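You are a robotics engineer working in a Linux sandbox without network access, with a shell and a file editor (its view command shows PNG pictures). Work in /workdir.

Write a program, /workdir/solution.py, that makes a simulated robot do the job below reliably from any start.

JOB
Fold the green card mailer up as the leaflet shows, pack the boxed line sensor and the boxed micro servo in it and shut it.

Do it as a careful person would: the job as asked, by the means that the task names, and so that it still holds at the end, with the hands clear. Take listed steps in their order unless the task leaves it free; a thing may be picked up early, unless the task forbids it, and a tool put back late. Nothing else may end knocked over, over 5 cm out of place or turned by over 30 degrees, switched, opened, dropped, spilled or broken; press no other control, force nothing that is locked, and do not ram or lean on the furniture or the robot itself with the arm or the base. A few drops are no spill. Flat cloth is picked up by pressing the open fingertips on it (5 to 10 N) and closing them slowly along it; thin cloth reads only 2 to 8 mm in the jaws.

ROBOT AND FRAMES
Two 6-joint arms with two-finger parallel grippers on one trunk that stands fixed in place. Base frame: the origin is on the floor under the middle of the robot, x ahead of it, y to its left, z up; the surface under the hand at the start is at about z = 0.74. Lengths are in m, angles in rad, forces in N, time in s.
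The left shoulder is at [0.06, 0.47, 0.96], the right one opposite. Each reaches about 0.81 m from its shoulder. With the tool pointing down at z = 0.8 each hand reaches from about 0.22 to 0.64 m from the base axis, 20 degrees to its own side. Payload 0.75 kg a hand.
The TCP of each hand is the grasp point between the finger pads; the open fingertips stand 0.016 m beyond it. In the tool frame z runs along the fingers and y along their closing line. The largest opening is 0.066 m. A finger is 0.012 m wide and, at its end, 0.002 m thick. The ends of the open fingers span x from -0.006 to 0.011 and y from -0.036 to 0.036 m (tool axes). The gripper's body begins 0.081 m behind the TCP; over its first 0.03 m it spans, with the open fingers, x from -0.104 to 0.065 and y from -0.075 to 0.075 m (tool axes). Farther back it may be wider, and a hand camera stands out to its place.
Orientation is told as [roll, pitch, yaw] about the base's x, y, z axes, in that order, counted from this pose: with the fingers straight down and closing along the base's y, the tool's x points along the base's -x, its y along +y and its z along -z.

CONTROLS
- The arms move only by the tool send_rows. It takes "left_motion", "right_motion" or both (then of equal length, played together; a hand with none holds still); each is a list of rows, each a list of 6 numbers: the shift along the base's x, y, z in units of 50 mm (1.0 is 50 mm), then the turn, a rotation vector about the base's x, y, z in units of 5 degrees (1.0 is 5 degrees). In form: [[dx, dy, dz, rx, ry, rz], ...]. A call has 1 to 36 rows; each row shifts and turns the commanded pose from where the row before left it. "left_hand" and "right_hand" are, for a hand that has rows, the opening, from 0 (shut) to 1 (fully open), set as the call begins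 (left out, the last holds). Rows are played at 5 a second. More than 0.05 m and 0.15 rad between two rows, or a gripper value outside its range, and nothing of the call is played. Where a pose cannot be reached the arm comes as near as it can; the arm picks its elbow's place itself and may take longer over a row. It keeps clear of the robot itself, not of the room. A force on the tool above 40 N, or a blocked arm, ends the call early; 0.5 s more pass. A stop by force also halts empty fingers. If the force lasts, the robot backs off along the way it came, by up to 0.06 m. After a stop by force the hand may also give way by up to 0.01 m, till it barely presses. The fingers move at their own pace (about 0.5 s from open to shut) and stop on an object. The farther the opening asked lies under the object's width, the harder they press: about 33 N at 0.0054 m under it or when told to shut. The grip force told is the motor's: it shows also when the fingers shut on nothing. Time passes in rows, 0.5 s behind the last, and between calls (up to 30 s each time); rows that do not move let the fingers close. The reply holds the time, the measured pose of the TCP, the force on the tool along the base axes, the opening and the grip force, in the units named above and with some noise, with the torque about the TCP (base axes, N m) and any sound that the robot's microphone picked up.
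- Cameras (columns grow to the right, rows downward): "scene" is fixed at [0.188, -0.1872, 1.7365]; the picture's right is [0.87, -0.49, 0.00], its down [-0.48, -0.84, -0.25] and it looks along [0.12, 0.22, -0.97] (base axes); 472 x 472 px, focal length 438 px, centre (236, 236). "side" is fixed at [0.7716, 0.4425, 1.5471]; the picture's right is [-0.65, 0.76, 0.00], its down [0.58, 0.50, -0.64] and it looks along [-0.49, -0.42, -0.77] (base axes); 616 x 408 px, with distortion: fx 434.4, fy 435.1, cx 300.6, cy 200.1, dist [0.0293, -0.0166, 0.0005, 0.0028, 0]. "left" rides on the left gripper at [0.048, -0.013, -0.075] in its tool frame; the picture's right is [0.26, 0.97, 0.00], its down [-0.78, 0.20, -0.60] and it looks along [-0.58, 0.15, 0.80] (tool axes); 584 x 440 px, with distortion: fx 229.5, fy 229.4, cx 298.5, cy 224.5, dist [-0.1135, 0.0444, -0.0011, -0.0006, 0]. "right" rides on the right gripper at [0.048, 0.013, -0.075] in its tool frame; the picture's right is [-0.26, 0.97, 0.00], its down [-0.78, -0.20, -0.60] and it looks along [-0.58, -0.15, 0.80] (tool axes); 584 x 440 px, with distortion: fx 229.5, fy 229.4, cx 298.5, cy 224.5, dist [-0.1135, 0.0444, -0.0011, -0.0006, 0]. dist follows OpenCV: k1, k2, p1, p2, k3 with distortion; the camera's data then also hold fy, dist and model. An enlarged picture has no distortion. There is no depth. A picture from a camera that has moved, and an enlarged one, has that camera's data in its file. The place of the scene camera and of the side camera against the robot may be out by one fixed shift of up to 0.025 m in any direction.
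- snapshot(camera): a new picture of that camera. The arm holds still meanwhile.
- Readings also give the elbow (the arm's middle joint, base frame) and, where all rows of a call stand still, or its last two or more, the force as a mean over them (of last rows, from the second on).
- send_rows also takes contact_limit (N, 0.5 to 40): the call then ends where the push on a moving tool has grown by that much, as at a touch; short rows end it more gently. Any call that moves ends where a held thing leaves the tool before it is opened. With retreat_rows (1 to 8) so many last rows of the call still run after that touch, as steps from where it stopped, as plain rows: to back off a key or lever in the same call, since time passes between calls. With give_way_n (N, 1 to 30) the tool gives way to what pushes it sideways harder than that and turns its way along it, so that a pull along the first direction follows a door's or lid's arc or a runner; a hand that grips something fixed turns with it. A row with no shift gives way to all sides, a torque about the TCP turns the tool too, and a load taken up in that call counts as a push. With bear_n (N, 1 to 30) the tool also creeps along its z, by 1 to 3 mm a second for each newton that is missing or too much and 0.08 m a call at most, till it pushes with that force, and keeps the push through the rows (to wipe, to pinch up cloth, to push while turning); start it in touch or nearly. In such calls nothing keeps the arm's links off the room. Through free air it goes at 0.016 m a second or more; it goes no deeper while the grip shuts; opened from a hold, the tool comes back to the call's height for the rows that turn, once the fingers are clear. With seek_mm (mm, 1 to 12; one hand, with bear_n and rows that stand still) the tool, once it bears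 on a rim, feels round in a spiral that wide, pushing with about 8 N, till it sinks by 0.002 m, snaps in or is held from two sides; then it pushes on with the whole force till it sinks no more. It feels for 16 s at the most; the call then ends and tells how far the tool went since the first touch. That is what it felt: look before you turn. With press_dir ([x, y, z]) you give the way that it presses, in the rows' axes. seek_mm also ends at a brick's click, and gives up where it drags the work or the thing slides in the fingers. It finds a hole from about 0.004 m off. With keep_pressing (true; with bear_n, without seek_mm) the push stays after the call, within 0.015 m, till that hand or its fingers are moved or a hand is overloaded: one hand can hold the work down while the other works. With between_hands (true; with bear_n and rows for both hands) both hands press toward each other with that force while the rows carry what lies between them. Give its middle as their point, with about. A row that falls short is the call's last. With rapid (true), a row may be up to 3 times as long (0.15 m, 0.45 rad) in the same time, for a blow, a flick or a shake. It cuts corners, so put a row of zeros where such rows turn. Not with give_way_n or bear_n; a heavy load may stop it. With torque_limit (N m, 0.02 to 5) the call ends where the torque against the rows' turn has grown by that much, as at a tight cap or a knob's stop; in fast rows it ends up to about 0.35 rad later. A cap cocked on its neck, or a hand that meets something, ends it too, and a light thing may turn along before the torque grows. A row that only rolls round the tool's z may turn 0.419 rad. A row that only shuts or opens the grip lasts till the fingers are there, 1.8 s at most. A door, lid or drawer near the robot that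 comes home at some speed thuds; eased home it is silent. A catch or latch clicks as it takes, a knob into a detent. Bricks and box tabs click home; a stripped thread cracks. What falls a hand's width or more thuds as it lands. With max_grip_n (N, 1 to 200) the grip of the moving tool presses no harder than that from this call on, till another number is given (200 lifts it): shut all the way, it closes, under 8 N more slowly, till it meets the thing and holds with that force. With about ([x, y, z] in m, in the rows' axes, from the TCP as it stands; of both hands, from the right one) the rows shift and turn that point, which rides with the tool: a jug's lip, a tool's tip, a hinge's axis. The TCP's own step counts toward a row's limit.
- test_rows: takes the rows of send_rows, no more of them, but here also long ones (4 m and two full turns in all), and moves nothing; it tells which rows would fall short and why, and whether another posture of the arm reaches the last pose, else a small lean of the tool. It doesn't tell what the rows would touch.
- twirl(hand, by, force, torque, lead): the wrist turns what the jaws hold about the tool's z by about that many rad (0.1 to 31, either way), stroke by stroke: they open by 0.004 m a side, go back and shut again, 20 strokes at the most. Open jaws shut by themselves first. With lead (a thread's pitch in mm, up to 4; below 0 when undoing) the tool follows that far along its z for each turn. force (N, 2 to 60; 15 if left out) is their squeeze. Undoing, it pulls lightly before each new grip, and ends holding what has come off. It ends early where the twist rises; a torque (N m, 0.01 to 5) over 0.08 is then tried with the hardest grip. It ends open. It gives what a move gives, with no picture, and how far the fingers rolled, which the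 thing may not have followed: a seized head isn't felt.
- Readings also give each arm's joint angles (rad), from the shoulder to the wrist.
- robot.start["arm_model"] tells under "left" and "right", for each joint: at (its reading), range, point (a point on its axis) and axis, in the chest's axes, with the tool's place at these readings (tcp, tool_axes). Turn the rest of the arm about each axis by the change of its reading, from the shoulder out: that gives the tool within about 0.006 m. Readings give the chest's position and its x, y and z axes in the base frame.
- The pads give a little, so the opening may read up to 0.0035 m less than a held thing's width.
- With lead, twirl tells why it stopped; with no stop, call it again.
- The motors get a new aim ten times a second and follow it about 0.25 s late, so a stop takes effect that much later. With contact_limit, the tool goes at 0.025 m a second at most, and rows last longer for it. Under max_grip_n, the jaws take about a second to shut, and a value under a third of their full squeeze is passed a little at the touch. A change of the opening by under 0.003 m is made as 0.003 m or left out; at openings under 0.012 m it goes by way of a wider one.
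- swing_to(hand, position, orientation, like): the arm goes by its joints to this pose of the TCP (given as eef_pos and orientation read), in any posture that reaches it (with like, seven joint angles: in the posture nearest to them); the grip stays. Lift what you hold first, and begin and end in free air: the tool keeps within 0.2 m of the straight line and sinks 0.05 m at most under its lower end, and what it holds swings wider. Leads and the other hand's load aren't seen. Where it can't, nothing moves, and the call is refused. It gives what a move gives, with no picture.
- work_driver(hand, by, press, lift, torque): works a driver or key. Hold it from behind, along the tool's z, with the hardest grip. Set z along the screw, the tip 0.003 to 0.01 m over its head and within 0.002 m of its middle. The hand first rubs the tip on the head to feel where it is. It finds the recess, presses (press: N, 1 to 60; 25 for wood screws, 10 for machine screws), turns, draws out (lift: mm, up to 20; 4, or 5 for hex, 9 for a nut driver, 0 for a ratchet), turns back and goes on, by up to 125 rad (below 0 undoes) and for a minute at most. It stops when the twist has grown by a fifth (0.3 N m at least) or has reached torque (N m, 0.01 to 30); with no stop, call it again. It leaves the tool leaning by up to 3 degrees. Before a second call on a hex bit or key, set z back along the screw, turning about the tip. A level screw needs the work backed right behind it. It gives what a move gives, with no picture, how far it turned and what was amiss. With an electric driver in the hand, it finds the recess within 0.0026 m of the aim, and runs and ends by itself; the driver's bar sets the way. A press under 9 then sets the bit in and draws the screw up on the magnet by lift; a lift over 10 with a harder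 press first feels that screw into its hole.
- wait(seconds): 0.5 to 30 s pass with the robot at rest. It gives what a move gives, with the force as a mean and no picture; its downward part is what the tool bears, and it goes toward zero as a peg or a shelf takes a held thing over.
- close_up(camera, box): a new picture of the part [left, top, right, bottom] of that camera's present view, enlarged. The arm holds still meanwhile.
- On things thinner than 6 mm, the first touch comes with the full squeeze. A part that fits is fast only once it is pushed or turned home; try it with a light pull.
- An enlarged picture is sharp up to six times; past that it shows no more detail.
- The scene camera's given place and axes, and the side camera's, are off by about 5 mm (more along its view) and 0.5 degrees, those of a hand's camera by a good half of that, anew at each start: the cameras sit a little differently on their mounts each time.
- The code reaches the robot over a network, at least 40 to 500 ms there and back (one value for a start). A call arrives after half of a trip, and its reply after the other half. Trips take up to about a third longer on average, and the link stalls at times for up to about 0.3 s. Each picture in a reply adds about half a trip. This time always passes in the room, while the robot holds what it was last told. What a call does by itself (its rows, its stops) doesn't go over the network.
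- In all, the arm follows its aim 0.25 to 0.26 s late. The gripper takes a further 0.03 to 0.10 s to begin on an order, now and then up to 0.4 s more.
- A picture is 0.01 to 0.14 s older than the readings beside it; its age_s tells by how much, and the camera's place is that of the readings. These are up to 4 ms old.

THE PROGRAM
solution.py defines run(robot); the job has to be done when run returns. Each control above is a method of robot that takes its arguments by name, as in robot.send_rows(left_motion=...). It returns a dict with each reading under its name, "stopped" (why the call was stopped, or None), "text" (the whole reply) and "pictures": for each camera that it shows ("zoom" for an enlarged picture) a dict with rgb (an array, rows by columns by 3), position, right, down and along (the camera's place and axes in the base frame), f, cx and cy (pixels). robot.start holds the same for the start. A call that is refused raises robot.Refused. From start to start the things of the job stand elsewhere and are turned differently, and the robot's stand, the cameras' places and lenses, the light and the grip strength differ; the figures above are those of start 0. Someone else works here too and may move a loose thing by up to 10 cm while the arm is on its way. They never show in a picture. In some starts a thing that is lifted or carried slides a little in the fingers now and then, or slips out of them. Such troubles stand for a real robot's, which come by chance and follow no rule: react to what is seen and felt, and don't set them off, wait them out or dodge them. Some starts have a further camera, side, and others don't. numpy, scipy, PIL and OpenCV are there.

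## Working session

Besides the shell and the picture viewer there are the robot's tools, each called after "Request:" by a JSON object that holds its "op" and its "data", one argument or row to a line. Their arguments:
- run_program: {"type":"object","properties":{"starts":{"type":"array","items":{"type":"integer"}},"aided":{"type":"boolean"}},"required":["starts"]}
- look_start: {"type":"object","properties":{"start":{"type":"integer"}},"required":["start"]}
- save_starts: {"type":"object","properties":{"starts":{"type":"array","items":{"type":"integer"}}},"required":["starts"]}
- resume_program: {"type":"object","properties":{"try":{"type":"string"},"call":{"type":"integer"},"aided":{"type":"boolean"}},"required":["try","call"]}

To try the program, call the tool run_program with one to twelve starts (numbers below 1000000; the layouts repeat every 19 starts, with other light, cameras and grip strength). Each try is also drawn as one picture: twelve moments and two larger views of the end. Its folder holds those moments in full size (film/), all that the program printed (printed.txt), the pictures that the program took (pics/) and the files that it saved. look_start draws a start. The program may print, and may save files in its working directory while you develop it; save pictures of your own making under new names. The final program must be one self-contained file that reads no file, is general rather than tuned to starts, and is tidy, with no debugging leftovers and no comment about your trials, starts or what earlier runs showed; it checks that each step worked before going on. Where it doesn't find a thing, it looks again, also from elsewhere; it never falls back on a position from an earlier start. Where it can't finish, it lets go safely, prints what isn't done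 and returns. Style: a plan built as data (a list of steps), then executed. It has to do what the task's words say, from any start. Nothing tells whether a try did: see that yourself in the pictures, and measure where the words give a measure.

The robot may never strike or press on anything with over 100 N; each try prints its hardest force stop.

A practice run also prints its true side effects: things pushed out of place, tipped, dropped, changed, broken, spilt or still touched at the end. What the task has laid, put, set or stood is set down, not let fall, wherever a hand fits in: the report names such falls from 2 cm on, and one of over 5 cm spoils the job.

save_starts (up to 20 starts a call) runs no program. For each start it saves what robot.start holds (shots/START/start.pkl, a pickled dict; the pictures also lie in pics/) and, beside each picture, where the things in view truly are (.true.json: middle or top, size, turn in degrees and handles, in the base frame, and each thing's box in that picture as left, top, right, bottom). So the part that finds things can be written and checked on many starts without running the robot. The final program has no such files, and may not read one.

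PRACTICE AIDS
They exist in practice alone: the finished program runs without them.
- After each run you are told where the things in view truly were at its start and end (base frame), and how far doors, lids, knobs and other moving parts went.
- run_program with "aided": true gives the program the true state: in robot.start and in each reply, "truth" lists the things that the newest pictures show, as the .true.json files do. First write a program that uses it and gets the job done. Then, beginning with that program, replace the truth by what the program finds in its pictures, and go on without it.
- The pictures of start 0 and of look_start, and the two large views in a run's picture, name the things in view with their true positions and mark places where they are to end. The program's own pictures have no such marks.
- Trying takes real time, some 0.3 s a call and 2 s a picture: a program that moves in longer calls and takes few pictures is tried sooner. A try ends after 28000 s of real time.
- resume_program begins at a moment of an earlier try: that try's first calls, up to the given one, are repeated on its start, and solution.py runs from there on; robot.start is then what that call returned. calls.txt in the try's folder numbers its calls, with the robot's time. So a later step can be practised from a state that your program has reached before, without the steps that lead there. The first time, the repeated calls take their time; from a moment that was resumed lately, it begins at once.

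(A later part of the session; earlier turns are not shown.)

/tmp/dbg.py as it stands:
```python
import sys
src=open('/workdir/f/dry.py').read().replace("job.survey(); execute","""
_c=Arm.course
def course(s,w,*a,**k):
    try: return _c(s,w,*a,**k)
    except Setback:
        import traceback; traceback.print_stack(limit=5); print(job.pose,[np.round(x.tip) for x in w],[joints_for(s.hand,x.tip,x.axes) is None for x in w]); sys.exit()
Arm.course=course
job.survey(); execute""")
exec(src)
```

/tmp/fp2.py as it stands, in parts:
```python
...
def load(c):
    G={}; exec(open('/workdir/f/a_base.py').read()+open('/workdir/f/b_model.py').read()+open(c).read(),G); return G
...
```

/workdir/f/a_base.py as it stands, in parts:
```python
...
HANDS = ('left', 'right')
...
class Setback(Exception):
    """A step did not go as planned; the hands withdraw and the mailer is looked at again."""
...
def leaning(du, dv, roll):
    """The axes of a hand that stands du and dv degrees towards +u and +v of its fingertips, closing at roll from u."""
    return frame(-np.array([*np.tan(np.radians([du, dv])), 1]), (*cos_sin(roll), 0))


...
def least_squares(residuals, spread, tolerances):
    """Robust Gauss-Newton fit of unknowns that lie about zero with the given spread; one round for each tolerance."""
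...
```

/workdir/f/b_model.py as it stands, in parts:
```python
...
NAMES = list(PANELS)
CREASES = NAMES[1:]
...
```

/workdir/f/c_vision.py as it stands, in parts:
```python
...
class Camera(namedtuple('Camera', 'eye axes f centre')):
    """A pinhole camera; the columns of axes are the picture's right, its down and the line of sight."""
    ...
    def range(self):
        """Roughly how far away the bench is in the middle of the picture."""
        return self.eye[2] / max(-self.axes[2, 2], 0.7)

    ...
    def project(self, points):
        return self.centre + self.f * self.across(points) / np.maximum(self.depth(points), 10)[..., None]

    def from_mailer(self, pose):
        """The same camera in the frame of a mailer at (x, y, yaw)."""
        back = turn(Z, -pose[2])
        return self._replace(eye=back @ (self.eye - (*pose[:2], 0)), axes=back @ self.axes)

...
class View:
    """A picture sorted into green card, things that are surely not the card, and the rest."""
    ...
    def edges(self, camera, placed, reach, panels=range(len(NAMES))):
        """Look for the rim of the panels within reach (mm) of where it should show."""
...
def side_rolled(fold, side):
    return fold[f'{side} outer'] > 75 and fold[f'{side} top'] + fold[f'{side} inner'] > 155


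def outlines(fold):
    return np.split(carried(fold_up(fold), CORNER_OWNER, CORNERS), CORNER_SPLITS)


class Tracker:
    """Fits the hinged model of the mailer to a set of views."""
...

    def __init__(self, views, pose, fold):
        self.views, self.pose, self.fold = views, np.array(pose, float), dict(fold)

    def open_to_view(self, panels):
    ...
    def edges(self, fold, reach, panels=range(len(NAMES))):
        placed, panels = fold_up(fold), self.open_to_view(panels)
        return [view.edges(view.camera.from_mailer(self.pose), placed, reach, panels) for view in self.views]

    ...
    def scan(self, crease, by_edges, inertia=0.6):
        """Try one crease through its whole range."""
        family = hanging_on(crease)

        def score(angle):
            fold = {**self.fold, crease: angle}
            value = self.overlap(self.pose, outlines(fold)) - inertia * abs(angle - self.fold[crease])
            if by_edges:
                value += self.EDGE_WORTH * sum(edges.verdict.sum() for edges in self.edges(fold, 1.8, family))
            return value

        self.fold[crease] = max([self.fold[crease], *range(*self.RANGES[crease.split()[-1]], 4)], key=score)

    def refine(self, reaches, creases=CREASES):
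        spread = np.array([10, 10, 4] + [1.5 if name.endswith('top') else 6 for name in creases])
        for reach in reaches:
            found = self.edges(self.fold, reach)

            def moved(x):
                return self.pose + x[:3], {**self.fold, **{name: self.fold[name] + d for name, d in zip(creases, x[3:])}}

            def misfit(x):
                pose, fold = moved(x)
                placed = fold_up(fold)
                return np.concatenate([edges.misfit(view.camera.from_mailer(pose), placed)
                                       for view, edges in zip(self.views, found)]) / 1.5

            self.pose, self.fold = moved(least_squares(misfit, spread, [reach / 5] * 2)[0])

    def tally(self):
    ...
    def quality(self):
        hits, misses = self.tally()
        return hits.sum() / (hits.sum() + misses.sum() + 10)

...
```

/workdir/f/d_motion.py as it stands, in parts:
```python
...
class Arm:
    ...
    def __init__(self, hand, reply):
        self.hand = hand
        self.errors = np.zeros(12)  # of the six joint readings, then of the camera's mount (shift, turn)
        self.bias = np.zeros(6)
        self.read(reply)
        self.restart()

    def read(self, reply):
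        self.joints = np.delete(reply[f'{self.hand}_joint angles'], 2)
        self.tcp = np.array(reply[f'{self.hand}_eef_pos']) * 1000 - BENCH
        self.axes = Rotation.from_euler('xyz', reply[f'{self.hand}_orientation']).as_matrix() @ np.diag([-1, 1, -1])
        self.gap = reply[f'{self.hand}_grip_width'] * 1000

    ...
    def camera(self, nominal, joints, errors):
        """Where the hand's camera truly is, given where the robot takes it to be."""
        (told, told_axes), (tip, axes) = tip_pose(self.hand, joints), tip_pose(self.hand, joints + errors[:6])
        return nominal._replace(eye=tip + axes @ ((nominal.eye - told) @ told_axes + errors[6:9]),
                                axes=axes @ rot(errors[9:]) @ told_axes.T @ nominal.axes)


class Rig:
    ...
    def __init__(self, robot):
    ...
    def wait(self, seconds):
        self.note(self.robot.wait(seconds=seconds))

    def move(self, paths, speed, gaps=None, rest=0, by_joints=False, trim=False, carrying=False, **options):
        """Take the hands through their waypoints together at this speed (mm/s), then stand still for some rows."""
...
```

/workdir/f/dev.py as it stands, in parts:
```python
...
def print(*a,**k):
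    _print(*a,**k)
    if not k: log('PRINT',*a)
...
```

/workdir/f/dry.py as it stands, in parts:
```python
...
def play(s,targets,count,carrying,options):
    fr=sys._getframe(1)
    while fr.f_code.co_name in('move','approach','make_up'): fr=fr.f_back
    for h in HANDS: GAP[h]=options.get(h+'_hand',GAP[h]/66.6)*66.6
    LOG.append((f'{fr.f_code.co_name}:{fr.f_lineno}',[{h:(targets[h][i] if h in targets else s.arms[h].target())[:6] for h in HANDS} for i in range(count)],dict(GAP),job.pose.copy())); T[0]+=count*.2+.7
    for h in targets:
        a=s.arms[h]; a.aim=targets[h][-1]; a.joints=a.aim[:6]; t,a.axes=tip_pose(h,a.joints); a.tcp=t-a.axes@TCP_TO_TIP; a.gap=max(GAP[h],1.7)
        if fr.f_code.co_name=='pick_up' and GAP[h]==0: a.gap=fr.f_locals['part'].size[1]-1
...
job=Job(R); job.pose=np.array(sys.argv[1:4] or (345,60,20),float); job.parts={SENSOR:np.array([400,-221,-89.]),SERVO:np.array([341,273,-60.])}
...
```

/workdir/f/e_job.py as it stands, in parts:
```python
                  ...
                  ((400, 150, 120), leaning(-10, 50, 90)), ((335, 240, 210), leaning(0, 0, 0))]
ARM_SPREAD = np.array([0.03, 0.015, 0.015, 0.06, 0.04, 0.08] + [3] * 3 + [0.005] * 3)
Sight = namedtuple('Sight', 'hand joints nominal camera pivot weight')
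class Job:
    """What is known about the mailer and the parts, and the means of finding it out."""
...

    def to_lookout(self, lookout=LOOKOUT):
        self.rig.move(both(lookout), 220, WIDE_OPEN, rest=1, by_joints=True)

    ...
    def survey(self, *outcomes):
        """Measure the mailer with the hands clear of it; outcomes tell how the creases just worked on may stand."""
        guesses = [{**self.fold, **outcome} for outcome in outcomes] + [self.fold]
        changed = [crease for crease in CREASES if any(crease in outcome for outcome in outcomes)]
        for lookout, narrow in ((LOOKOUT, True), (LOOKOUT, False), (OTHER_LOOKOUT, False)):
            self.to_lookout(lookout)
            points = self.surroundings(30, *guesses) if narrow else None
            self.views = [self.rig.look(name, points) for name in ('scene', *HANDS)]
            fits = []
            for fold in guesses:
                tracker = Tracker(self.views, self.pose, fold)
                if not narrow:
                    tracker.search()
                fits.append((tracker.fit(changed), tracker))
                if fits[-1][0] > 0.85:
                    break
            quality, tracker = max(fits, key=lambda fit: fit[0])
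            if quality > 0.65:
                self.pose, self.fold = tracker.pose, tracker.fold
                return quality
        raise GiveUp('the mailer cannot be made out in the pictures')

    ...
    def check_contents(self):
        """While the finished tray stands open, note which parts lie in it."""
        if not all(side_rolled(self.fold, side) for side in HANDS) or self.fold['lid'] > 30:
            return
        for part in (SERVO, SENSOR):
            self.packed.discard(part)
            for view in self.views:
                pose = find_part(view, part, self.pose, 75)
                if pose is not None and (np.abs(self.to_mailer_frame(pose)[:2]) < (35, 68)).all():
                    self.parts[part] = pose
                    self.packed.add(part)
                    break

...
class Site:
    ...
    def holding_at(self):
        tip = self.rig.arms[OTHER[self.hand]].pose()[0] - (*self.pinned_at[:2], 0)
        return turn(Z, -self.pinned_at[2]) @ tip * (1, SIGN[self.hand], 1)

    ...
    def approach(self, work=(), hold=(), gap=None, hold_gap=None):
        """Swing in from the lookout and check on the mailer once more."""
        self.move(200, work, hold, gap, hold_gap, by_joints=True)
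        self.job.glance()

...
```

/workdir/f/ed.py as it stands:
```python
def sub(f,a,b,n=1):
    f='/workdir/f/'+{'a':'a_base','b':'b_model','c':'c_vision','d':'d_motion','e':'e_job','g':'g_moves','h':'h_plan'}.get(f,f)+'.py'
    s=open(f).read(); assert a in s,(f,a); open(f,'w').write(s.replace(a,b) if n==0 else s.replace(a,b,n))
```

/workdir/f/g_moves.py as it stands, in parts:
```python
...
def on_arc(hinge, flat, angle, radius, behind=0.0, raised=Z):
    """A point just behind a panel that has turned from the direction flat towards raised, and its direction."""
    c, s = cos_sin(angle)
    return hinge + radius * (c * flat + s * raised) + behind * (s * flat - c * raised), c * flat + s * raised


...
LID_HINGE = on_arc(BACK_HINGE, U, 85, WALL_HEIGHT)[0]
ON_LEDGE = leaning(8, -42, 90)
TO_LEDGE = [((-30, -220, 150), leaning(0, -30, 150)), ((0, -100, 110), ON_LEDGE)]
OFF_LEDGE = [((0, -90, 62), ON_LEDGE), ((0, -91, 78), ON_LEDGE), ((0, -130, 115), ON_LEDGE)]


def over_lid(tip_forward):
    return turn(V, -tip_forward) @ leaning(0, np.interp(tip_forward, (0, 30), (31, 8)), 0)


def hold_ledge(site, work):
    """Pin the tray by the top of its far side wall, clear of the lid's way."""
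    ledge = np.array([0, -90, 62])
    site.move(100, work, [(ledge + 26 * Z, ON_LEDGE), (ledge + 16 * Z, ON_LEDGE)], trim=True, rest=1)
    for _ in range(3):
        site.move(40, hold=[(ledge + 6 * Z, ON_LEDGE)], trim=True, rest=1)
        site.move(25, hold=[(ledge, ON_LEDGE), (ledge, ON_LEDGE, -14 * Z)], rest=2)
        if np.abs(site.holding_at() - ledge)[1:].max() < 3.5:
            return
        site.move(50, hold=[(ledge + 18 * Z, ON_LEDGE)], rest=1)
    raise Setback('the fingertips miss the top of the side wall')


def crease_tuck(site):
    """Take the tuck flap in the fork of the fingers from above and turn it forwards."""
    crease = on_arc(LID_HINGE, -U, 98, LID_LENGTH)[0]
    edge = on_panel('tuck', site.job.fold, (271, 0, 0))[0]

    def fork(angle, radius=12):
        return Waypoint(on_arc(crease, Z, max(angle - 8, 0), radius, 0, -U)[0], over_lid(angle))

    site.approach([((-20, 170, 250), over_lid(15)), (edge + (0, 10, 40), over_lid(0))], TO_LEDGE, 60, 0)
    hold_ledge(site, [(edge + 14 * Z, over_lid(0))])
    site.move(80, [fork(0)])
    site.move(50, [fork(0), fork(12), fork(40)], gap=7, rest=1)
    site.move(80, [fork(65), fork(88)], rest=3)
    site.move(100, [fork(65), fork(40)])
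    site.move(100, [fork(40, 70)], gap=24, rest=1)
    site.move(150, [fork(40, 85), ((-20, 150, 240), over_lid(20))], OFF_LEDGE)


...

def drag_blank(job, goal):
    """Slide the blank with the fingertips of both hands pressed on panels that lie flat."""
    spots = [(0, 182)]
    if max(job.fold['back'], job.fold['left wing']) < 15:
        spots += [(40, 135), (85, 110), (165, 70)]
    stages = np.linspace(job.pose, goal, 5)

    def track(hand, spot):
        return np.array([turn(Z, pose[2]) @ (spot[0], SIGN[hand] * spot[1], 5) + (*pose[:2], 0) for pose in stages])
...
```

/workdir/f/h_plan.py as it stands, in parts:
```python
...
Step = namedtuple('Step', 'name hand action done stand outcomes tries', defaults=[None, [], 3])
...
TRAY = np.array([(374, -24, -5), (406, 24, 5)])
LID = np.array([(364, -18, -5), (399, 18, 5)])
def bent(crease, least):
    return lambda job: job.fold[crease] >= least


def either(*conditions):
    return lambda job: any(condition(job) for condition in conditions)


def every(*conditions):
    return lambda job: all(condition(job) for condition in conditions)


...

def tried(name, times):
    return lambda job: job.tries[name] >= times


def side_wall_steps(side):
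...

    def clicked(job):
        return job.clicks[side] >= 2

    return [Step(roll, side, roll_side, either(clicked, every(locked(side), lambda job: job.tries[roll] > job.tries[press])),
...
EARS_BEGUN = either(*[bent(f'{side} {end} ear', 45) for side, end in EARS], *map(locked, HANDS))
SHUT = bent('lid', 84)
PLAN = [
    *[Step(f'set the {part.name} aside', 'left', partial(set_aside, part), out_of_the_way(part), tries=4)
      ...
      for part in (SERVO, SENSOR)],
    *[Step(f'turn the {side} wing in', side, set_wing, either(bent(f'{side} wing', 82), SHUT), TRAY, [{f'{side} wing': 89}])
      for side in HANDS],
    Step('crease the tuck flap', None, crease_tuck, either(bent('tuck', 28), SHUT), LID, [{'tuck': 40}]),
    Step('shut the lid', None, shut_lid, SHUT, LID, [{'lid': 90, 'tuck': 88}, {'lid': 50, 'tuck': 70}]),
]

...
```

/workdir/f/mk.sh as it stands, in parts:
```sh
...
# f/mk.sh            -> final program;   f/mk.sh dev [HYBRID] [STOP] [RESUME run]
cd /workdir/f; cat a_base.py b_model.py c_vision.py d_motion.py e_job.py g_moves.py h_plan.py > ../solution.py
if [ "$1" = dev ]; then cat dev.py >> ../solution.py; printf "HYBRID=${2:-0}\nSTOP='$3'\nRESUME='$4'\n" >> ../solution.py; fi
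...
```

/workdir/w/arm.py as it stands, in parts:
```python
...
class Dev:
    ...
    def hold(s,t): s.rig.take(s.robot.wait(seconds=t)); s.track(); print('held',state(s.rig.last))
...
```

```bash
cd /workdir/f; cp -r /workdir/f /workdir/f_047; cat > /tmp/p1.py <<'EOF'
from ed import sub
# tracker limits
sub('c','''    def __init__(self, views, pose, fold):
        self.views, self.pose, self.fold = views, np.array(pose, float), dict(fold)
''','''    def __init__(self, views, pose, fold, limits=()):
        self.views, self.pose = views, np.array(pose, float)
        self.limits = {**{crease: self.RANGES[crease.split()[-1]] for crease in CREASES}, **dict(limits)}
        self.fold = self.within_limits(fold)

    def within_limits(self, fold):
        return {crease: float(np.clip(angle, *self.limits[crease])) for crease, angle in fold.items()}
''')
sub('c',"*range(*self.RANGES[crease.split()[-1]], 4)]","*np.arange(*self.limits[crease], 4.0)]")
sub('c','''        spread = np.array([10, 10, 4] + [1.5 if name.endswith('top') else 6 for name in creases])
''','''        play = {name: min(np.ptp(self.limits[name]) / 6, 1.5 if name.endswith('top') else 6) for name in creases}
        creases = [name for name in creases if play[name] > 0]
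        spread = np.array([10, 10, 4] + [play[name] for name in creases])
''')
sub('c','''            self.pose, self.fold = moved(least_squares(misfit, spread, [reach / 5] * 2)[0])
''','''            self.pose, fold = moved(least_squares(misfit, spread, [reach / 5] * 2)[0])
            self.fold = self.within_limits(fold)
''')
sub('e','''ARM_SPREAD = ''','''LOCKED_WALL = {'outer': 89.5, 'top': 84, 'inner': 95, 'front ear': 90, 'back ear': 90}
ARM_SPREAD = ''')
sub('e','''    def to_lookout(self''','''    def clicked(self, side):
        """Whether both tabs of a side wall have been heard to go home."""
        return self.clicks[side] >= 2

    def limits(self):
        """The play left to the creases that the locked side walls hold."""
        limits = {f'{side} {name}': (angle, angle) for side in filter(self.clicked, HANDS)
                  for name, angle in LOCKED_WALL.items()}
        return {**limits, 'front': (82, 92), 'back': (82, 92)} if all(map(self.clicked, HANDS)) else limits

    def lid_gap(self):
        """By how many degrees the lid stands open."""
        return 180 - self.fold['back'] - self.fold['lid']

    def to_lookout(self''')
sub('e',"tracker = Tracker(self.views, self.pose, fold)\n                if not","tracker = Tracker(self.views, self.pose, fold, self.limits())\n                if not")
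sub('e',"if not all(side_rolled(self.fold, side) for side in HANDS) or self.fold['lid'] > 30:","if not all(map(self.clicked, HANDS)) or self.lid_gap() < 65:")
# ledge
sub('g','''ON_LEDGE = leaning(8, -42, 90)
TO_LEDGE = [((-30, -220, 150), leaning(0, -30, 150)), ((0, -100, 110), ON_LEDGE)]
OFF_LEDGE = [((0, -90, 62), ON_LEDGE), ((0, -91, 78), ON_LEDGE), ((0, -130, 115), ON_LEDGE)]
''','''LEDGE, ON_LEDGE = np.array([0, -89.5, 64]), leaning(0, -72, 90)
TO_LEDGE = [((-30, -230, 160), leaning(0, -30, 90)), ((0, -110, 115), ON_LEDGE)]
OFF_LEDGE = [(LEDGE, ON_LEDGE), (LEDGE + 16 * Z, ON_LEDGE), ((0, -130, 115), ON_LEDGE)]
''')
s=open('g_moves.py').read(); a=s.index('def hold_ledge'); b=s.index('def crease_tuck')
s=s[:a]+'''def hold_ledge(site, work):
    """Pin the tray with the back of a finger on its far side wall, clear of the lid's way."""
    site.move(100, work, [(LEDGE + 26 * Z, ON_LEDGE), (LEDGE + 16 * Z, ON_LEDGE)], trim=True, rest=1)
    site.move(40, hold=[(LEDGE + 8 * Z, ON_LEDGE)], trim=True, rest=1)
    site.move(25, hold=[(LEDGE, ON_LEDGE), (LEDGE, ON_LEDGE, (0, 1.5, -10))], rest=2)
    if np.abs(site.holding_at() - LEDGE)[1:].max() > 5:
        raise Setback('the finger misses the top of the side wall')


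'''+s[b:]
a=s.index('def drag_blank')
s=s[:a]+'''def press_lid(site):
    """Press home a lid that stands a little ajar."""
    axes, (point, _) = over_lid(0), on_arc(LID_HINGE, -U, site.job.lid_gap(), 86, -3.5)
    site.approach([((-30, 150, 170), axes), (point + (0, 20, 50), axes)], gap=0)
    site.move(100, [(point + 15 * Z, axes)], trim=True, rest=1)
    site.move(25, [(point, axes), (on_arc(LID_HINGE, -U, 0, 86, -3.5)[0], axes, -6 * Z)], rest=1)
    site.rig.wait(12)
    site.move(80, [((-30, 0, 75), axes), ((-40, 50, 130), axes)])


'''+s[a:]
open('g_moves.py','w').write(s)
# plan
sub('h','''    def clicked(job):
        return job.clicks[side] >= 2
''','''    def clicked(job):
        return job.clicked(side)
''')
sub('h',"SHUT = bent('lid', 84)\n","")
sub('h','''def tried(name, times):''','''def lid_within(degrees):
    return lambda job: job.lid_gap() <= degrees


def tried(name, times):''')
sub('h','''either(bent(f'{side} wing', 82), SHUT), TRAY''','''either(bent(f'{side} wing', 82), lid_within(60)), TRAY''')
sub('h','''either(bent('tuck', 28), SHUT), LID''','''either(bent('tuck', 28), lid_within(60)), LID''')
sub('h','''    Step('shut the lid', None, shut_lid, SHUT, LID, [{'lid': 90, 'tuck': 88}, {'lid': 50, 'tuck': 70}]),
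''','''    Step('shut the lid', None, shut_lid, lid_within(22), LID, [{'lid': 90, 'tuck': 88}, {'lid': 50, 'tuck': 70}]),
    Step('press the lid home', None, press_lid,
         either(lid_within(3), every(lid_within(9), tried('press the lid home', 1))), None, [{'lid': 90}]),
''')
EOF
python3 /tmp/p1.py; V=1 python3 /tmp/dbg.py 349 2 1 2>&1 | tail -22; python3 margins.py tuck lid
```

```text
188 stand the back wall up
246 stand the front wall up
    set_front_wall:147 lrail-lid=7
288 turn the left back ear in
322 turn the left front ear in
355 turn the right back ear in
389 turn the right front ear in
423 straighten the front wall
442 raise the left side wall
480 raise the right side wall
518 roll the left side wall over
590 click the left wall's tabs home
603 roll the right side wall over
675 click the right wall's tabs home
688 pack the boxed micro servo
721 pack the boxed line sensor
754 turn the left wing in
793 turn the right wing in
    set_wing:365 lrail-left wing=8
831 crease the tuck flap
861 shut the lid
sim time 906
sim time 906
== crease the tuck flap 23
 x 365  0.20plate414  0.20plate414 |  0.20plate414  0.20plate414 |  0.20plate414  0.20plate414
 x 380  0.22plate414  0.22plate414 |  0.22plate414  0.22plate414 |  0.22plate414  0.22plate414
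 x 395  0.22plate414  0.22plate414 |  0.22plate414  0.22plate414 |  0.22plate414  0.10J3   410
 x 410  0.22plate414  0.22plate414 |  0.22plate414  0.14J3   410 |  0.22plate414 -1.00reach410
== shut the lid 27
 x 365  0.11plate448  0.11plate448 |  0.11plate448  0.11plate448 |  0.11plate448  0.11plate448
 x 380  0.19plate448  0.18plate448 |  0.19plate448  0.18plate448 |  0.19plate448  0.12J3   395
 x 395  0.26plate448  0.26plate448 |  0.26plate448  0.19J3   395 |  0.23J3   395 -1.00reach395
 x 410  0.34plate448  0.23J3   395 |  0.28J3   395 -0.06J3   395 |  0.04J3   395 -1.00reach395Traceback (most recent call last):
  File "/tmp/p1.py", line 1, in <module>
    from ed import sub
ModuleNotFoundError: No module named 'ed'
```

```bash
cd /workdir/f; cat > /tmp/lim.py <<'EOF'
import sys,glob,pickle,numpy as np,cv2
src=''.join(open(f'/workdir/f/{n}.py').read() for n in('a_base','b_model','c_vision','d_motion','e_job'))
exec(src)
def views(d): return [View(Camera(*c),cv2.imdecode(p,1)) for c,p in d['views']]
def fit(d,vs,pose,fold):
    j=Job.__new__(Job); j.clicks={'left':2,'right':2}
    outcomes=d['outcomes']; guesses=[{**fold,**o} for o in outcomes]+[fold]; changed=[c for c in CREASES if any(c in o for o in outcomes)]
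    fits=[]
    for f in guesses:
        t=Tracker(vs,pose,f,j.limits()); fits.append((t.fit(changed),t))
        if fits[-1][0]>.85: break
    return max(fits,key=lambda f:f[0])
for run in sys.argv[1:]:
    fold=None
    for f in sorted(glob.glob(f'/workdir/runs/{run}/survey_*.pkl')):
        d=pickle.load(open(f,'rb')); T=d['true']['fold']
        if min(T.get(s+' top',0)+T.get(s+' inner',0) for s in HANDS)<165 and fold is None: continue
        q,t=fit(d,views(d),d['before']['pose'] if np.abs(d['before']['pose']-d['pose']).max()<12 else d['pose'],fold or d['before']['fold']); fold=t.fold
        print(run,f[-10:-4],f'q{q:.2f}',np.round(t.pose-d['true']['pose'],1),'old',np.round(d['pose']-d['true']['pose'],1),' '.join(f"{k[:6]} {T.get(k,np.nan):.0f}/{t.fold[k]:.0f}" for k in('front','back','lid','tuck','left wing','right wing')))
EOF
python3 /tmp/lim.py 047_start0 047_start1 046_start2 047_start4 047_start3
```

```text
Traceback (most recent call last):
  File "/tmp/lim.py", line 18, in <module>
    q,t=fit(d,views(d),d['before']['pose'] if np.abs(d['before']['pose']-d['pose']).max()<12 else d['pose'],fold or d['before']['fold']); fold=t.fold
        ~~~^^^^^^^^^^^^^^^^^^^^^^^^^^^^^^^^^^^^^^^^^^^^^^^^^^^^^^^^^^^^^^^^^^^^^^^^^^^^^^^^^^^^^^^^^^^^^^^^^^^^^^^^^^^^^^^^^^^^^^^^^^^^^
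  File "/tmp/lim.py", line 10, in fit
    t=Tracker(vs,pose,f,j.limits()); fits.append((t.fit(changed),t))
                        ^^^^^^^^
AttributeError: 'Job' object has no attribute 'limits'
```

```bash
cd /workdir/f; PYTHONPATH=. python3 /tmp/p1.py; python3 /tmp/dbg.py 349 2 1 2>&1 | tail -12; python3 margins.py tuck lid;  python3 /tmp/lim.py 047_start0 047_start1 046_start2 047_start4 047_start3
```

```text
    set_front_wall:147 lrail-lid=7
    set_wing:365 lrail-left wing=8
sim time 908
sim time 908
== crease the tuck flap 22
 x 365  0.20plate410  0.20plate410 |  0.20plate410  0.20plate410 |  0.20plate410  0.20plate410
 x 380  0.22plate410  0.22plate410 |  0.22plate410  0.22plate410 |  0.22plate410  0.22plate410
 x 395  0.22plate410  0.22plate410 |  0.22plate410  0.22plate410 |  0.22plate410  0.10J3   406
 x 410  0.22plate410  0.22plate410 |  0.22plate410  0.14J3   406 |  0.22plate410 -1.00reach406
== shut the lid 26
 x 365  0.11plate444  0.11plate444 |  0.11plate444  0.11plate444 |  0.11plate444  0.11plate444
 x 380  0.19plate444  0.18plate444 |  0.19plate444  0.18plate444 |  0.19plate444  0.12J3   393
 x 395  0.26plate444  0.26plate444 |  0.26plate444  0.19J3   393 |  0.23J3   393 -1.00reach393
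 x 410  0.34plate444  0.23J3   393 |  0.28J3   393 -0.06J3   393 |  0.04J3   393 -1.00reach393
047_start0 0693.0 q0.77 [ 1.9 -5.1 -0.9] old [ 1.9 -4.8 -0.9] front nan/87 back nan/89 lid nan/3 tuck nan/-1 left w 7/8 right  -1/-1
047_start0 0727.6 q0.78 [ 2.4 -5.  -1. ] old [ 2.5 -4.9 -1.1] front nan/87 back nan/89 lid nan/3 tuck nan/-1 left w 7/8 right  -1/-1
047_start0 0761.6 q0.77 [ 1.8 -6.  -0.6] old [ 1.9 -5.9 -0.6] front nan/87 back nan/89 lid nan/3 tuck nan/-1 left w 7/8 right  -1/-1
047_start0 0801.6 q0.89 [ 2.1 -5.4 -0.5] old [ 2.1 -5.5 -0.4] front nan/85 back nan/90 lid nan/-2 tuck nan/-1 left w 93/93 right  -1/-2
047_start0 0842.3 q0.83 [ 2.  -5.2 -0.6] old [ 2.  -5.2 -0.5] front nan/87 back nan/91 lid nan/-3 tuck nan/-0 left w 93/93 right  95/94
047_start0 0859.7 q0.89 [ 2.2 -5.7 -0.6] old [ 2.3 -5.6 -0.6] front nan/87 back nan/91 lid nan/-2 tuck nan/-0 left w 93/94 right  95/94
047_start0 0901.5 q0.50 [ 9.5 -4.9 -0.8] old [ 8.9 -5.  -0.9] front nan/82 back nan/92 lid nan/-9 tuck nan/36 left w 93/93 right  95/93
047_start0 0953.7 q0.89 [ 2.6 -5.1 -0.9] old [ 2.7 -5.2 -0.9] front nan/87 back nan/92 lid nan/76 tuck nan/116 left w 93/76 right  95/74
047_start0 0972.7 q0.93 [ 2.2 -5.8 -0.4] old [ 2.2 -6.  -0.4] front nan/86 back nan/85 lid nan/89 tuck nan/123 left w 93/61 right  95/75
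047_start1 0601.9 q0.85 [ 2.1  1.  -0.3] old [ 2.2  1.  -0.3] front nan/87 back nan/88 lid nan/2 tuck nan/-1 left w 7/7 right  1/1
047_start1 0633.0 q0.86 [ 2.4  1.4 -0.8] old [ 2.4  1.4 -0.8] front nan/87 back nan/88 lid nan/2 tuck nan/-1 left w 7/7 right  1/1
047_start1 0662.5 q0.85 [ 2.4  1.3 -0.7] old [ 2.4  1.3 -0.7] front nan/87 back nan/88 lid nan/2 tuck nan/-1 left w 7/7 right  1/1
047_start1 0697.9 q0.88 [ 2.5  0.8 -0.5] old [ 2.5  0.6 -0.5] front nan/87 back nan/90 lid nan/-3 tuck nan/-1 left w 91/91 right  1/-0
047_start1 0734.1 q0.82 [ 2.6  1.4 -0.8] old [ 2.7  1.  -0.5] front nan/87 back nan/92 lid nan/0 tuck 0/-1 left w 87/87 right  37/36
047_start1 0769.9 q0.88 [ 2.2  0.9 -0.6] old [ 8.5  0.4 -0.4] front nan/87 back nan/90 lid nan/-3 tuck nan/-1 left w 87/86 right  93/93
047_start1 0785.9 q0.89 [ 2.5  1.1 -0.5] old [ 2.6  0.9 -0.5] front nan/87 back nan/90 lid nan/-2 tuck nan/-1 left w 87/87 right  93/93
047_start1 0812.9 q0.84 [ 2.8  0.8 -0.3] old [ 2.7  0.6 -0.2] front nan/87 back nan/91 lid nan/-5 tuck nan/40 left w 87/87 right  93/93
047_start1 0855.5 q0.84 [ 2.2  0.7 -0.6] old [ 2.2  0.4 -0.6] front nan/87 back nan/92 lid nan/84 tuck nan/89 left w 89/82 right  93/87
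047_start1 0872.1 q0.84 [ 2.2  1.5 -0.1] old [ 2.3  1.4 -0.1] front nan/86 back nan/85 lid nan/91 tuck nan/87 left w 89/63 right  93/75
046_start2 0658.5 q0.90 [-0.5  3.8  0.9] old [-0.5  3.5  0.9] front nan/87 back nan/89 lid nan/3 tuck nan/-2 left w 9/11 right  1/2
046_start2 0671.5 q0.90 [-1.1  4.4  0.8] old [-1.1  4.1  0.8] front nan/87 back nan/89 lid nan/3 tuck nan/-2 left w 9/11 right  1/2
046_start2 0684.8 q0.91 [-0.9  3.6  0.8] old [-0.9  3.3  0.9] front nan/87 back nan/89 lid nan/3 tuck nan/-2 left w 9/11 right  1/2
046_start2 0717.1 q0.87 [-0.4  4.2  0.2] old [-0.5  3.7  0.3] front nan/87 back nan/89 lid nan/3 tuck nan/-1 left w 9/11 right  1/2
046_start2 0749.8 q0.91 [-1.   4.4  0.1] old [-1.   4.2  0.1] front nan/87 back nan/89 lid nan/3 tuck nan/-2 left w 9/11 right  1/2
046_start2 0788.5 q0.88 [-1.2  3.4  0.2] old [-1.2  3.1  0.2] front nan/87 back nan/91 lid nan/-3 tuck nan/-1 left w 92/92 right  1/-1
046_start2 0827.5 q0.87 [-1.3  4.2  1. ] old [-1.3  3.7  1.1] front nan/87 back nan/91 lid nan/-4 tuck nan/-1 left w 92/92 right  91/92
046_start2 0859.5 q0.87 [-1.   4.3  0.1] old [-1.   3.8  0.2] front nan/87 back nan/91 lid nan/-4 tuck nan/39 left w 92/92 right  91/92
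046_start2 0906.2 q0.93 [-0.6  3.5 -0.1] old [-0.7  3.2 -0.1] front nan/87 back nan/90 lid nan/85 tuck nan/86 left w 92/84 right  92/85
047_start4 0661.6 q0.89 [ 3.1 -1.  -0.5] old [ 3.2 -0.8 -0.5] front nan/88 back nan/89 lid nan/3 tuck nan/-1 left w 7/8 right  1/2
047_start4 0695.7 q0.90 [ 2.7 -1.1 -0.9] old [ 2.8 -1.  -0.9] front nan/88 back nan/89 lid nan/3 tuck nan/-1 left w 7/8 right  1/2
047_start4 0729.0 q0.90 [ 2.6 -1.6 -0.8] old [ 2.6 -1.8 -0.7] front nan/88 back nan/89 lid nan/3 tuck nan/-1 left w 7/8 right  1/2
047_start4 0767.8 q0.91 [ 3.3 -1.4 -0.6] old [ 3.4 -1.6 -0.6] front nan/88 back nan/90 lid nan/-2 tuck nan/-0 left w 93/93 right  1/0
047_start4 0807.2 q0.92 [ 2.6 -0.8 -0.7] old [ 2.7 -0.9 -0.6] front nan/88 back nan/91 lid nan/-3 tuck nan/0 left w 93/93 right  95/94
047_start4 0858.5 q0.14 [ -1.9 230.6 -77.1] old [ 83.7 285.1 -72.6] front 87/88 back 90/92 lid -3/85 tuck 36/120 left w 92/93 right  128/103
047_start3 0719.9 q0.81 [ 2.1 -4.7 -0.9] old [ 3.1 -4.4 -1.1] front nan/88 back nan/89 lid nan/3 tuck nan/-1 left w 6/6 right  -1/0
047_start3 0743.6 q0.81 [ 1.8 -4.6 -1. ] old [ 3.2 -4.5 -1.1] front nan/88 back nan/90 lid nan/3 tuck nan/-1 left w 6/6 right  -1/-0
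047_start3 0778.1 q0.84 [ 2.3 -4.7 -0.4] old [ 2.9 -4.7 -0.4] front nan/86 back nan/89 lid nan/3 tuck nan/-1 left w 6/6 right  -1/-0
047_start3 0800.6 q0.82 [ 3.9 -6.1 -0.7] old [ 5.1 -6.3 -0.8] front nan/85 back nan/92 lid 2/2 tuck 2/-0 left w -5/-5 right  -1/0
047_start3 0818.5 q0.63 [ 6.9 -5.6 -0.9] old [ 7.  -5.2 -1. ] front nan/83 back nan/92 lid nan/-1 tuck nan/0 left w -4/-2 right  -1/3
047_start3 0837.9 q0.83 [ 2.7 -5.1 -0.3] old [ 2.8 -4.4 -0.3] front nan/90 back nan/90 lid nan/3 tuck nan/0 left w -4/-5 right  -1/-0
047_start3 0858.6 q0.81 [ 0.9 -5.2 -0.4] old [ 0.9 -5.3 -0.4] front 91/91 back 91/90 lid 2/4 tuck 2/-0 left w -4/-4 right  -1/-1
047_start3 0876.8 q0.82 [ 2.8 -4.7 -0.9] old [ 2.9 -4.5 -0.9] front nan/90 back nan/90 lid nan/2 tuck nan/-0 left w -4/-5 right  -0/0
047_start3 0899.6 q0.89 [ 2.7 -4.8 -0.7] old [ 2.5 -4.9 -0.8] front nan/90 back nan/90 lid 1/4 tuck 2/-0 left w -5/-4 right  -0/0
047_start3 0917.0 q0.85 [ 2.1 -4.9 -0.2] old [ 2.1 -4.8 -0.2] front nan/90 back nan/90 lid nan/2 tuck nan/0 left w -5/-5 right  -0/0
```

```bash
cd /workdir/f; cat > /tmp/p2.py <<'EOF'
from ed import sub
sub('c','''    def fit(self, changed=()):''','''    def lock_on(self):
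        """Refine from up to three starting places, as the rim can catch on the wrong edges."""
        pose, fold, trials = self.pose, self.fold, []
        for shift in (0, -7, 7):
            self.pose, self.fold = pose + (shift, 0, 0), fold
            self.refine((8, 5, 3))
            trials.append((self.quality(), self.pose, self.fold))
            if trials[-1][0] > 0.8:
                break
        _, self.pose, self.fold = max(trials, key=lambda trial: trial[0])

    def fit(self, changed=()):''')
sub('c','''        self.refine((8, 5, 3))
        for again''','''        self.lock_on()
        for again''')
EOF
PYTHONPATH=. python3 /tmp/p2.py; python3 /tmp/lim.py 047_start0 047_start3 | grep "0901\|0818"; sed -n 340,356p ../runs/047_start1/log.txt | cut -c1-200
cat > /tmp/ov.py <<'EOF'
import sys; A=sys.argv[1:]; sys.argv=sys.argv[:1]; exec(open('/tmp/lim.py').read())
d=pickle.load(open(A[0],'rb')); vs=views(d); q,t=fit(d,vs,d['pose'],d['fold']); print(q,t.pose,{k:round(v) for k,v in t.fold.items()})
ims=[]
for v,(c,p) in zip(vs,d['views']):
    im=cv2.imdecode(p,1)[...,::-1].copy(); cam=v.camera.from_mailer(t.pose); P=cam.project(np.vstack(outlines(t.fold))); lo=P.min(0)-15; hi=P.max(0)+15; s=600/max(hi-lo)
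    im=cv2.warpAffine(im,np.array([[s,0,-s*(lo[0]-.5)],[0,s,-s*(lo[1]-.5)]]),(600,600),flags=cv2.INTER_CUBIC)
    for n,o in zip(NAMES,outlines(t.fold)):
        if n in('lid','front','left outer','right outer','back'): cv2.polylines(im,[np.int32((cam.project(o)-lo)*s)],True,(0,0,255) if n=='lid' else (255,0,0),1)
    ims.append(im)
cv2.imwrite('/tmp/m.png',np.hstack(ims))
EOF
python3 /tmp/ov.py ../runs/047_start1/survey_0855.5.pkl
```

```text
047_start0 0901.5 q0.86 [ 1.7 -4.9 -0.9] old [ 8.9 -5.  -0.9] front nan/87 back nan/88 lid nan/-4 tuck nan/41 left w 93/94 right  95/94
047_start3 0818.5 q0.77 [ 1.6 -5.5 -1.1] old [ 7.  -5.2 -1. ] front nan/88 back nan/89 lid nan/3 tuck nan/0 left w -4/-4 right  -1/-1
STEP shut the lid 0
  818 shut_lid:1393 l[45 8 258]e[-0 -2 3]F[-4 5 -2]g61 r[1 -100 110]e[1 0 -0]F[-2 -2 1]g0 M[383 4 -1] F86 B88 tk39 
  820 hold_ledge:1343 l[92 -0 226]e[1 -0 3]F[-6 5 -1]g61 r[2 -90 77]e[2 0 -1]F[-2 -2 2]g0 M[383 4 -1] F86 B88 tk39 
  821 hold_ledge:1345 r[4 -88 72]e[4 2 4]F[1 0 2]g0 M[383 4 -1] F86 B88 tk39 
  823 hold_ledge:1346 r[1 -88 63]e[1 2 1]F[-0 -1 19]g0 M[383 4 -1] F86 B88 tk39 
  826 shut_lid:1395 l[52 0 163]e[2 -0 7]F[-2 2 8]g61 M[383 4 -1] F86 B88 lid11 tk99 
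  827 shut_lid:1396 l[36 -3 154]e[1 -3 8]F[3 -2 4]g40 M[383 4 -1] F86 B88 lid11 tk113 
  830 shut_lid:1397 l[-27 -4 76]e[-5 -4 1]F[-2 -0 4]g40 M[383 4 -1] F86 B91 lid68 tk116 Rt90 
  831 shut_lid:1399 l[-27 -4 69]e[-5 -4 2]F[-3 2 8]g40 M[383 4 -1] F86 B91 lid74 tk115 Rt90 
  833 shut_lid:1400 l[-36 1 78]e[2 1 1]F[1 -1 -0]g39 M[383 4 -1] F86 B91 lid75 tk99 Rt90 
  834 shut_lid:1401 l[-46 3 62]e[1 3 -1]F[1 -1 5]g39 M[383 4 -1] F86 B91 lid91 tk88 Rt90 
  847 shut_lid:1402 M[383 4 -1] F86 B91 lid91 tk88 Rt90 
  849 shut_lid:1403 l[-48 39 130]e[2 -1 0]F[3 -4 -2]g39 M[384 4 -1] F86 B91 lid91 tk88 Rt90 
  852 shut_lid:1404 r[-1 -131 116]e[-1 -1 1]F[3 2 -2]g0 M[383 4 -1] F86 B91 lid91 tk88 Rt90 Ri90 
  856 to_lookout:752 l[-57 304 215]e[0 -1 5]F[1 -1 0]g66 r[-46 -315 211]e[-2 1 1]F[3 2 1]g66 M[383 4 -1] Rt90 Ri90 
855.5 SURVEY [385.2 4.4 -1.6] q0.87 F87 B92 lid84 tk89 Lo90 Lt63 Li127 Lfe93 Lbe92 Lw80 Ro92 Rt53 Ri133 Rfe90 Rbe88 Rw86 | dpose[2.2 0.4 -0.6] Lt:82/63 Rt:90/53 Li:98/127 Lw:89/80 Ri:90/133 Rw:93/86
   packed {'line sensor': '[10 -32 2]', 'micro servo': '[10 41 2]'}
0.8463661453541859 [385.17807054   4.70905229  -1.64373556] {'front': 87, 'back': 92, 'lid': 84, 'tuck': 89, 'left outer': 90, 'left top': 84, 'left inner': 95, 'left front ear': 90, 'left back ear': 90, 'left wing': 75, 'right outer': 90, 'right top': 84, 'right inner': 95, 'right front ear': 90, 'right back ear': 90, 'right wing': 79}
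```

View /tmp/m.png

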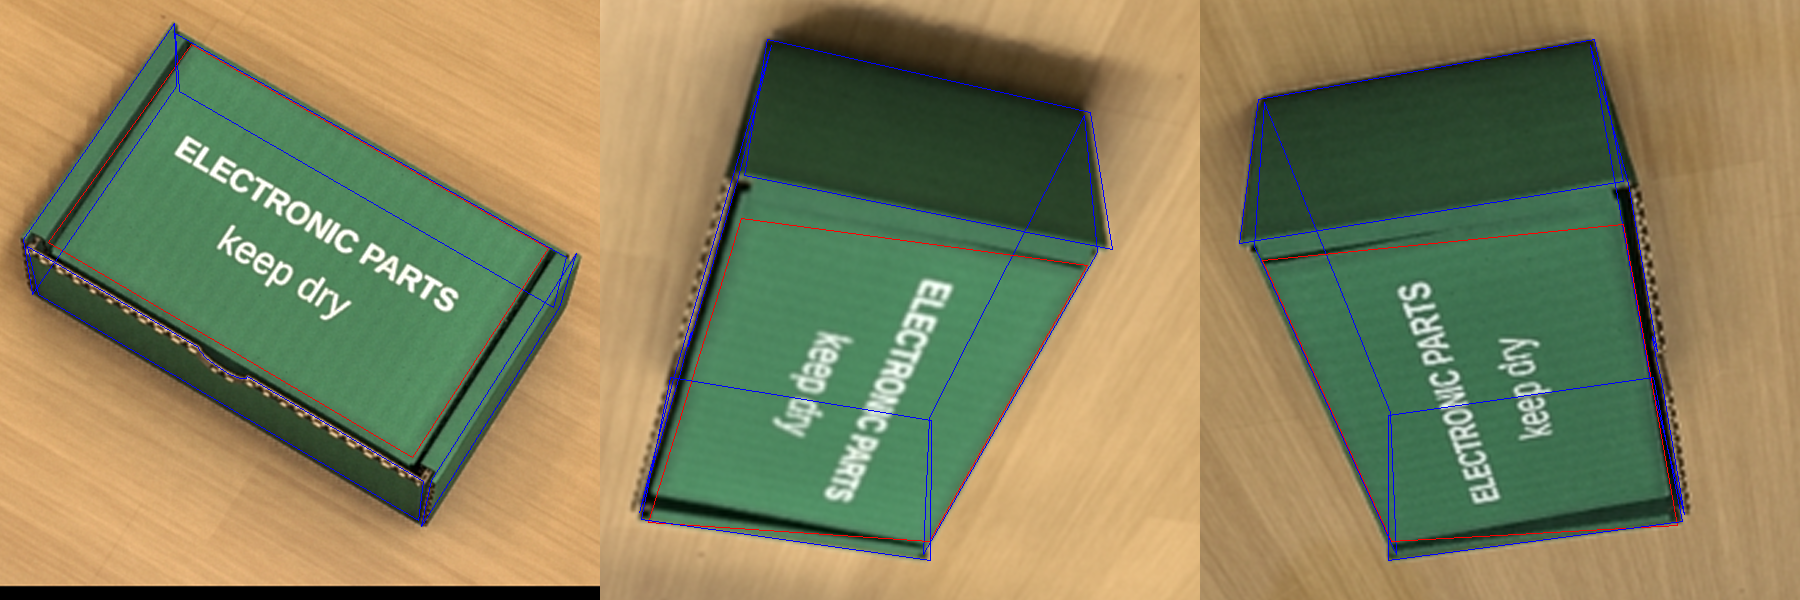

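```bash
cd /workdir/f; cat > /tmp/p3.py <<'EOF'
from ed import sub
sub('h',"either(lid_within(3), every(lid_within(9), tried('press the lid home', 1)))","either(lid_within(7), every(lid_within(10), tried('press the lid home', 2)))")
EOF
PYTHONPATH=. python3 /tmp/p3.py
cd ..; grep -n "" runs/047_start6/log.txt | awk '/STEP turn the left front ear in 0/{p=1} /STEP turn the right back/{p=0} p' | cut -c1-175
```

```text
115:STEP turn the left front ear in 0
116:  313 set_ear:1120 l[-100 188 73]e[2 1 1]F[0 0 0]g0 r[-15 -34 89]e[-3 1 -1]F[-3 -3 1]g50 M[397 3 1] F93 B84 
117:  315 set_ear:1122 l[-101 164 21]e[0 1 0]F[-2 2 2]g0 r[-3 -35 13]e[-1 -0 -1]F[-3 -3 1]g50 M[397 3 1] F93 B84 
118:  318 set_ear:1123 l[-94 117 13]e[-1 -0 -0]F[-3 2 2]g0 r[-1 -33 5]e[1 2 0]F[-1 2 18]g50 M[397 2 1] F93 B84 
119:  322 set_ear:1124 l[-35 58 17]e[-1 -1 0]F[-2 4 2]g0 M[398 2 1] F86 B84 Lfe154 
120:  332 set_ear:1126 M[397 2 1] F86 B84 Lfe154 
121:  334 set_ear:1128 l[-15 123 18]e[2 -2 1]F[3 -1 -3]g0 M[397 2 1] F86 B84 Lfe92 
122:  337 set_ear:1129 l[-8 189 82]e[2 -1 2]F[3 -2 -3]g0 r[-26 -98 149]e[2 2 -1]F[3 4 -1]g50 M[397 2 1] F86 B84 Lfe92 
123:  341 to_lookout:752 l[-59 308 211]e[0 -1 1]F[0 -0 -2]g66 r[-62 -309 210]e[1 2 0]F[3 2 -1]g66 M[397 2 1] Lfe92 
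124:340.9 SURVEY [396.3 -0.0 0.4] q0.92 F85 B84 Li4 Lbe93 Lw7 Ri4 Rfe-27 Rbe-34 | dpose[-0.7 -2.0 -0.6] Li:0/4 Lfe:92/-2
125:STEP turn the left front ear in 1
126:  346 set_ear:1120 l[-89 200 72]e[1 -1 1]F[0 -1 1]g0 r[-14 -35 90]e[-2 -0 0]F[-3 -3 0]g50 M[397 2 1] F86 B84 
127:  348 set_ear:1122 l[-91 176 21]e[-1 0 -0]F[-1 1 3]g0 r[-2 -34 13]e[0 1 -1]F[-2 -3 1]g50 M[397 2 1] F86 B84 
128:  351 set_ear:1123 l[-82 131 14]e[-0 0 -0]F[-2 2 1]g0 r[-1 -33 5]e[1 2 0]F[0 3 17]g50 M[397 2 1] F86 B84 
129:  354 set_ear:1124 l[-35 57 16]e[-1 -1 -1]F[-2 3 1]g0 M[397 2 1] F86 B84 Lfe155 
130:  355 set_ear:1125 l[-35 57 16]e[-3 -2 -1]F[-1 2 0]g0 M[397 2 1] F86 B84 Lfe154 
131:  366 set_ear:1126 M[397 2 1] F86 B84 Lfe152 
132:  368 set_ear:1128 l[-13 124 17]e[3 -1 0]F[2 -2 -2]g0 M[397 2 1] F86 B84 
133:  371 set_ear:1129 l[-7 188 81]e[3 -2 1]F[2 -1 -2]g0 r[-27 -98 150]e[1 2 -0]F[2 4 -1]g50 M[397 1 1] F86 B84 
134:  374 to_lookout:752 l[-59 309 211]e[0 -1 1]F[-0 1 -2]g66 r[-64 -308 211]e[-1 1 1]F[3 3 0]g66 M[397 1 1]  
135:374.5 SURVEY [395.9 -0.7 0.4] q0.91 F85 B84 Li4 Lbe93 Lw7 Ri4 Rfe-27 Rbe-34 | dpose[-1.1 -1.7 -0.6] Lfe:92/-1
136:STEP turn the left front ear in 2
137:  381 set_ear:1120 l[-88 200 72]e[1 -1 -0]F[1 -0 2]g0 r[-15 -35 89]e[-3 0 -1]F[-3 -3 -0]g50 M[397 1 1] F86 B84 
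138:  383 set_ear:1122 l[-90 176 21]e[-0 0 -1]F[-1 1 3]g0 r[-2 -36 15]e[-0 -1 1]F[-2 -3 0]g50 M[397 1 1] F86 B84 
139:  386 set_ear:1123 l[-81 130 14]e[0 -1 1]F[-2 3 2]g0 r[-1 -32 5]e[1 3 0]F[3 3 17]g50 M[397 1 1] F86 B84 
140:  389 set_ear:1124 l[-35 58 16]e[-1 -1 -1]F[-3 2 2]g0 M[397 1 1] F86 B84 Lfe154 
141:  390 set_ear:1125 l[-35 56 17]e[-2 -3 -0]F[-1 1 1]g0 M[397 1 1] F86 B84 Lfe154 
142:  400 set_ear:1126 M[397 1 1] F86 B84 Lfe152 
143:  402 set_ear:1128 l[-13 123 17]e[3 -1 1]F[3 -2 -5]g0 M[397 1 1] F86 B84 
144:  405 set_ear:1129 l[-7 189 82]e[3 -1 2]F[3 -2 -2]g0 r[-26 -98 149]e[2 2 -1]F[2 4 0]g50 M[397 0 1] F86 B84 
145:  409 to_lookout:752 l[-58 310 210]e[1 -1 0]F[-0 1 -3]g66 r[-62 -307 211]e[1 2 1]F[4 2 1]g66 M[397 0 1]  
146:408.8 SURVEY [395.4 -1.5 0.4] q0.81 F87 B84 Li4 Lbe93 Lw7 Ri3 Rfe-28 Rbe-34 | dpose[-1.6 -1.5 -0.6] Lfe:92/-2
147:STEP turn the left front ear in 3
148:  415 set_ear:1120 l[-89 199 72]e[1 -2 0]F[-1 -2 2]g0 r[-14 -34 90]e[-2 1 -0]F[-3 -4 0]g50 M[397 0 1] F86 B84 
149:  417 set_ear:1122 l[-91 176 20]e[-1 -0 -1]F[-1 2 2]g0 r[-2 -35 16]e[0 0 2]F[-2 -3 2]g50 M[397 0 1] F86 B84 
150:  420 set_ear:1123 l[-82 131 15]e[0 0 1]F[-1 2 3]g0 r[-1 -33 5]e[1 2 0]F[2 4 22]g50 M[397 0 1] F86 B84 
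151:  423 set_ear:1124 l[-35 58 17]e[-1 -1 1]F[-3 3 1]g0 M[397 0 1] F86 B84 Lfe154 
152:  433 set_ear:1126 M[397 0 1] F86 B84 Lfe154 
153:  435 set_ear:1128 l[-13 123 17]e[4 -1 1]F[3 -2 -3]g0 M[397 0 1] F86 B84 
154:  438 set_ear:1129 l[-7 189 81]e[3 -1 1]F[2 -1 -3]g0 r[-28 -99 150]e[0 1 -0]F[2 4 -1]g50 M[396 0 1] F86 B84 
155:  442 to_lookout:752 l[-58 310 211]e[1 -2 1]F[-0 1 -2]g66 r[-62 -307 210]e[0 1 0]F[3 2 0]g66 M[396 0 1]  
156:442.0 SURVEY [395.2 -2.0 0.3] q0.81 F87 B84 Lo-3 Li5 Lfe93 Lbe93 Lw7 Ri3 Rfe-29 Rbe-34 | dpose[-0.8 -2.0 -0.7] Li:0/5
```

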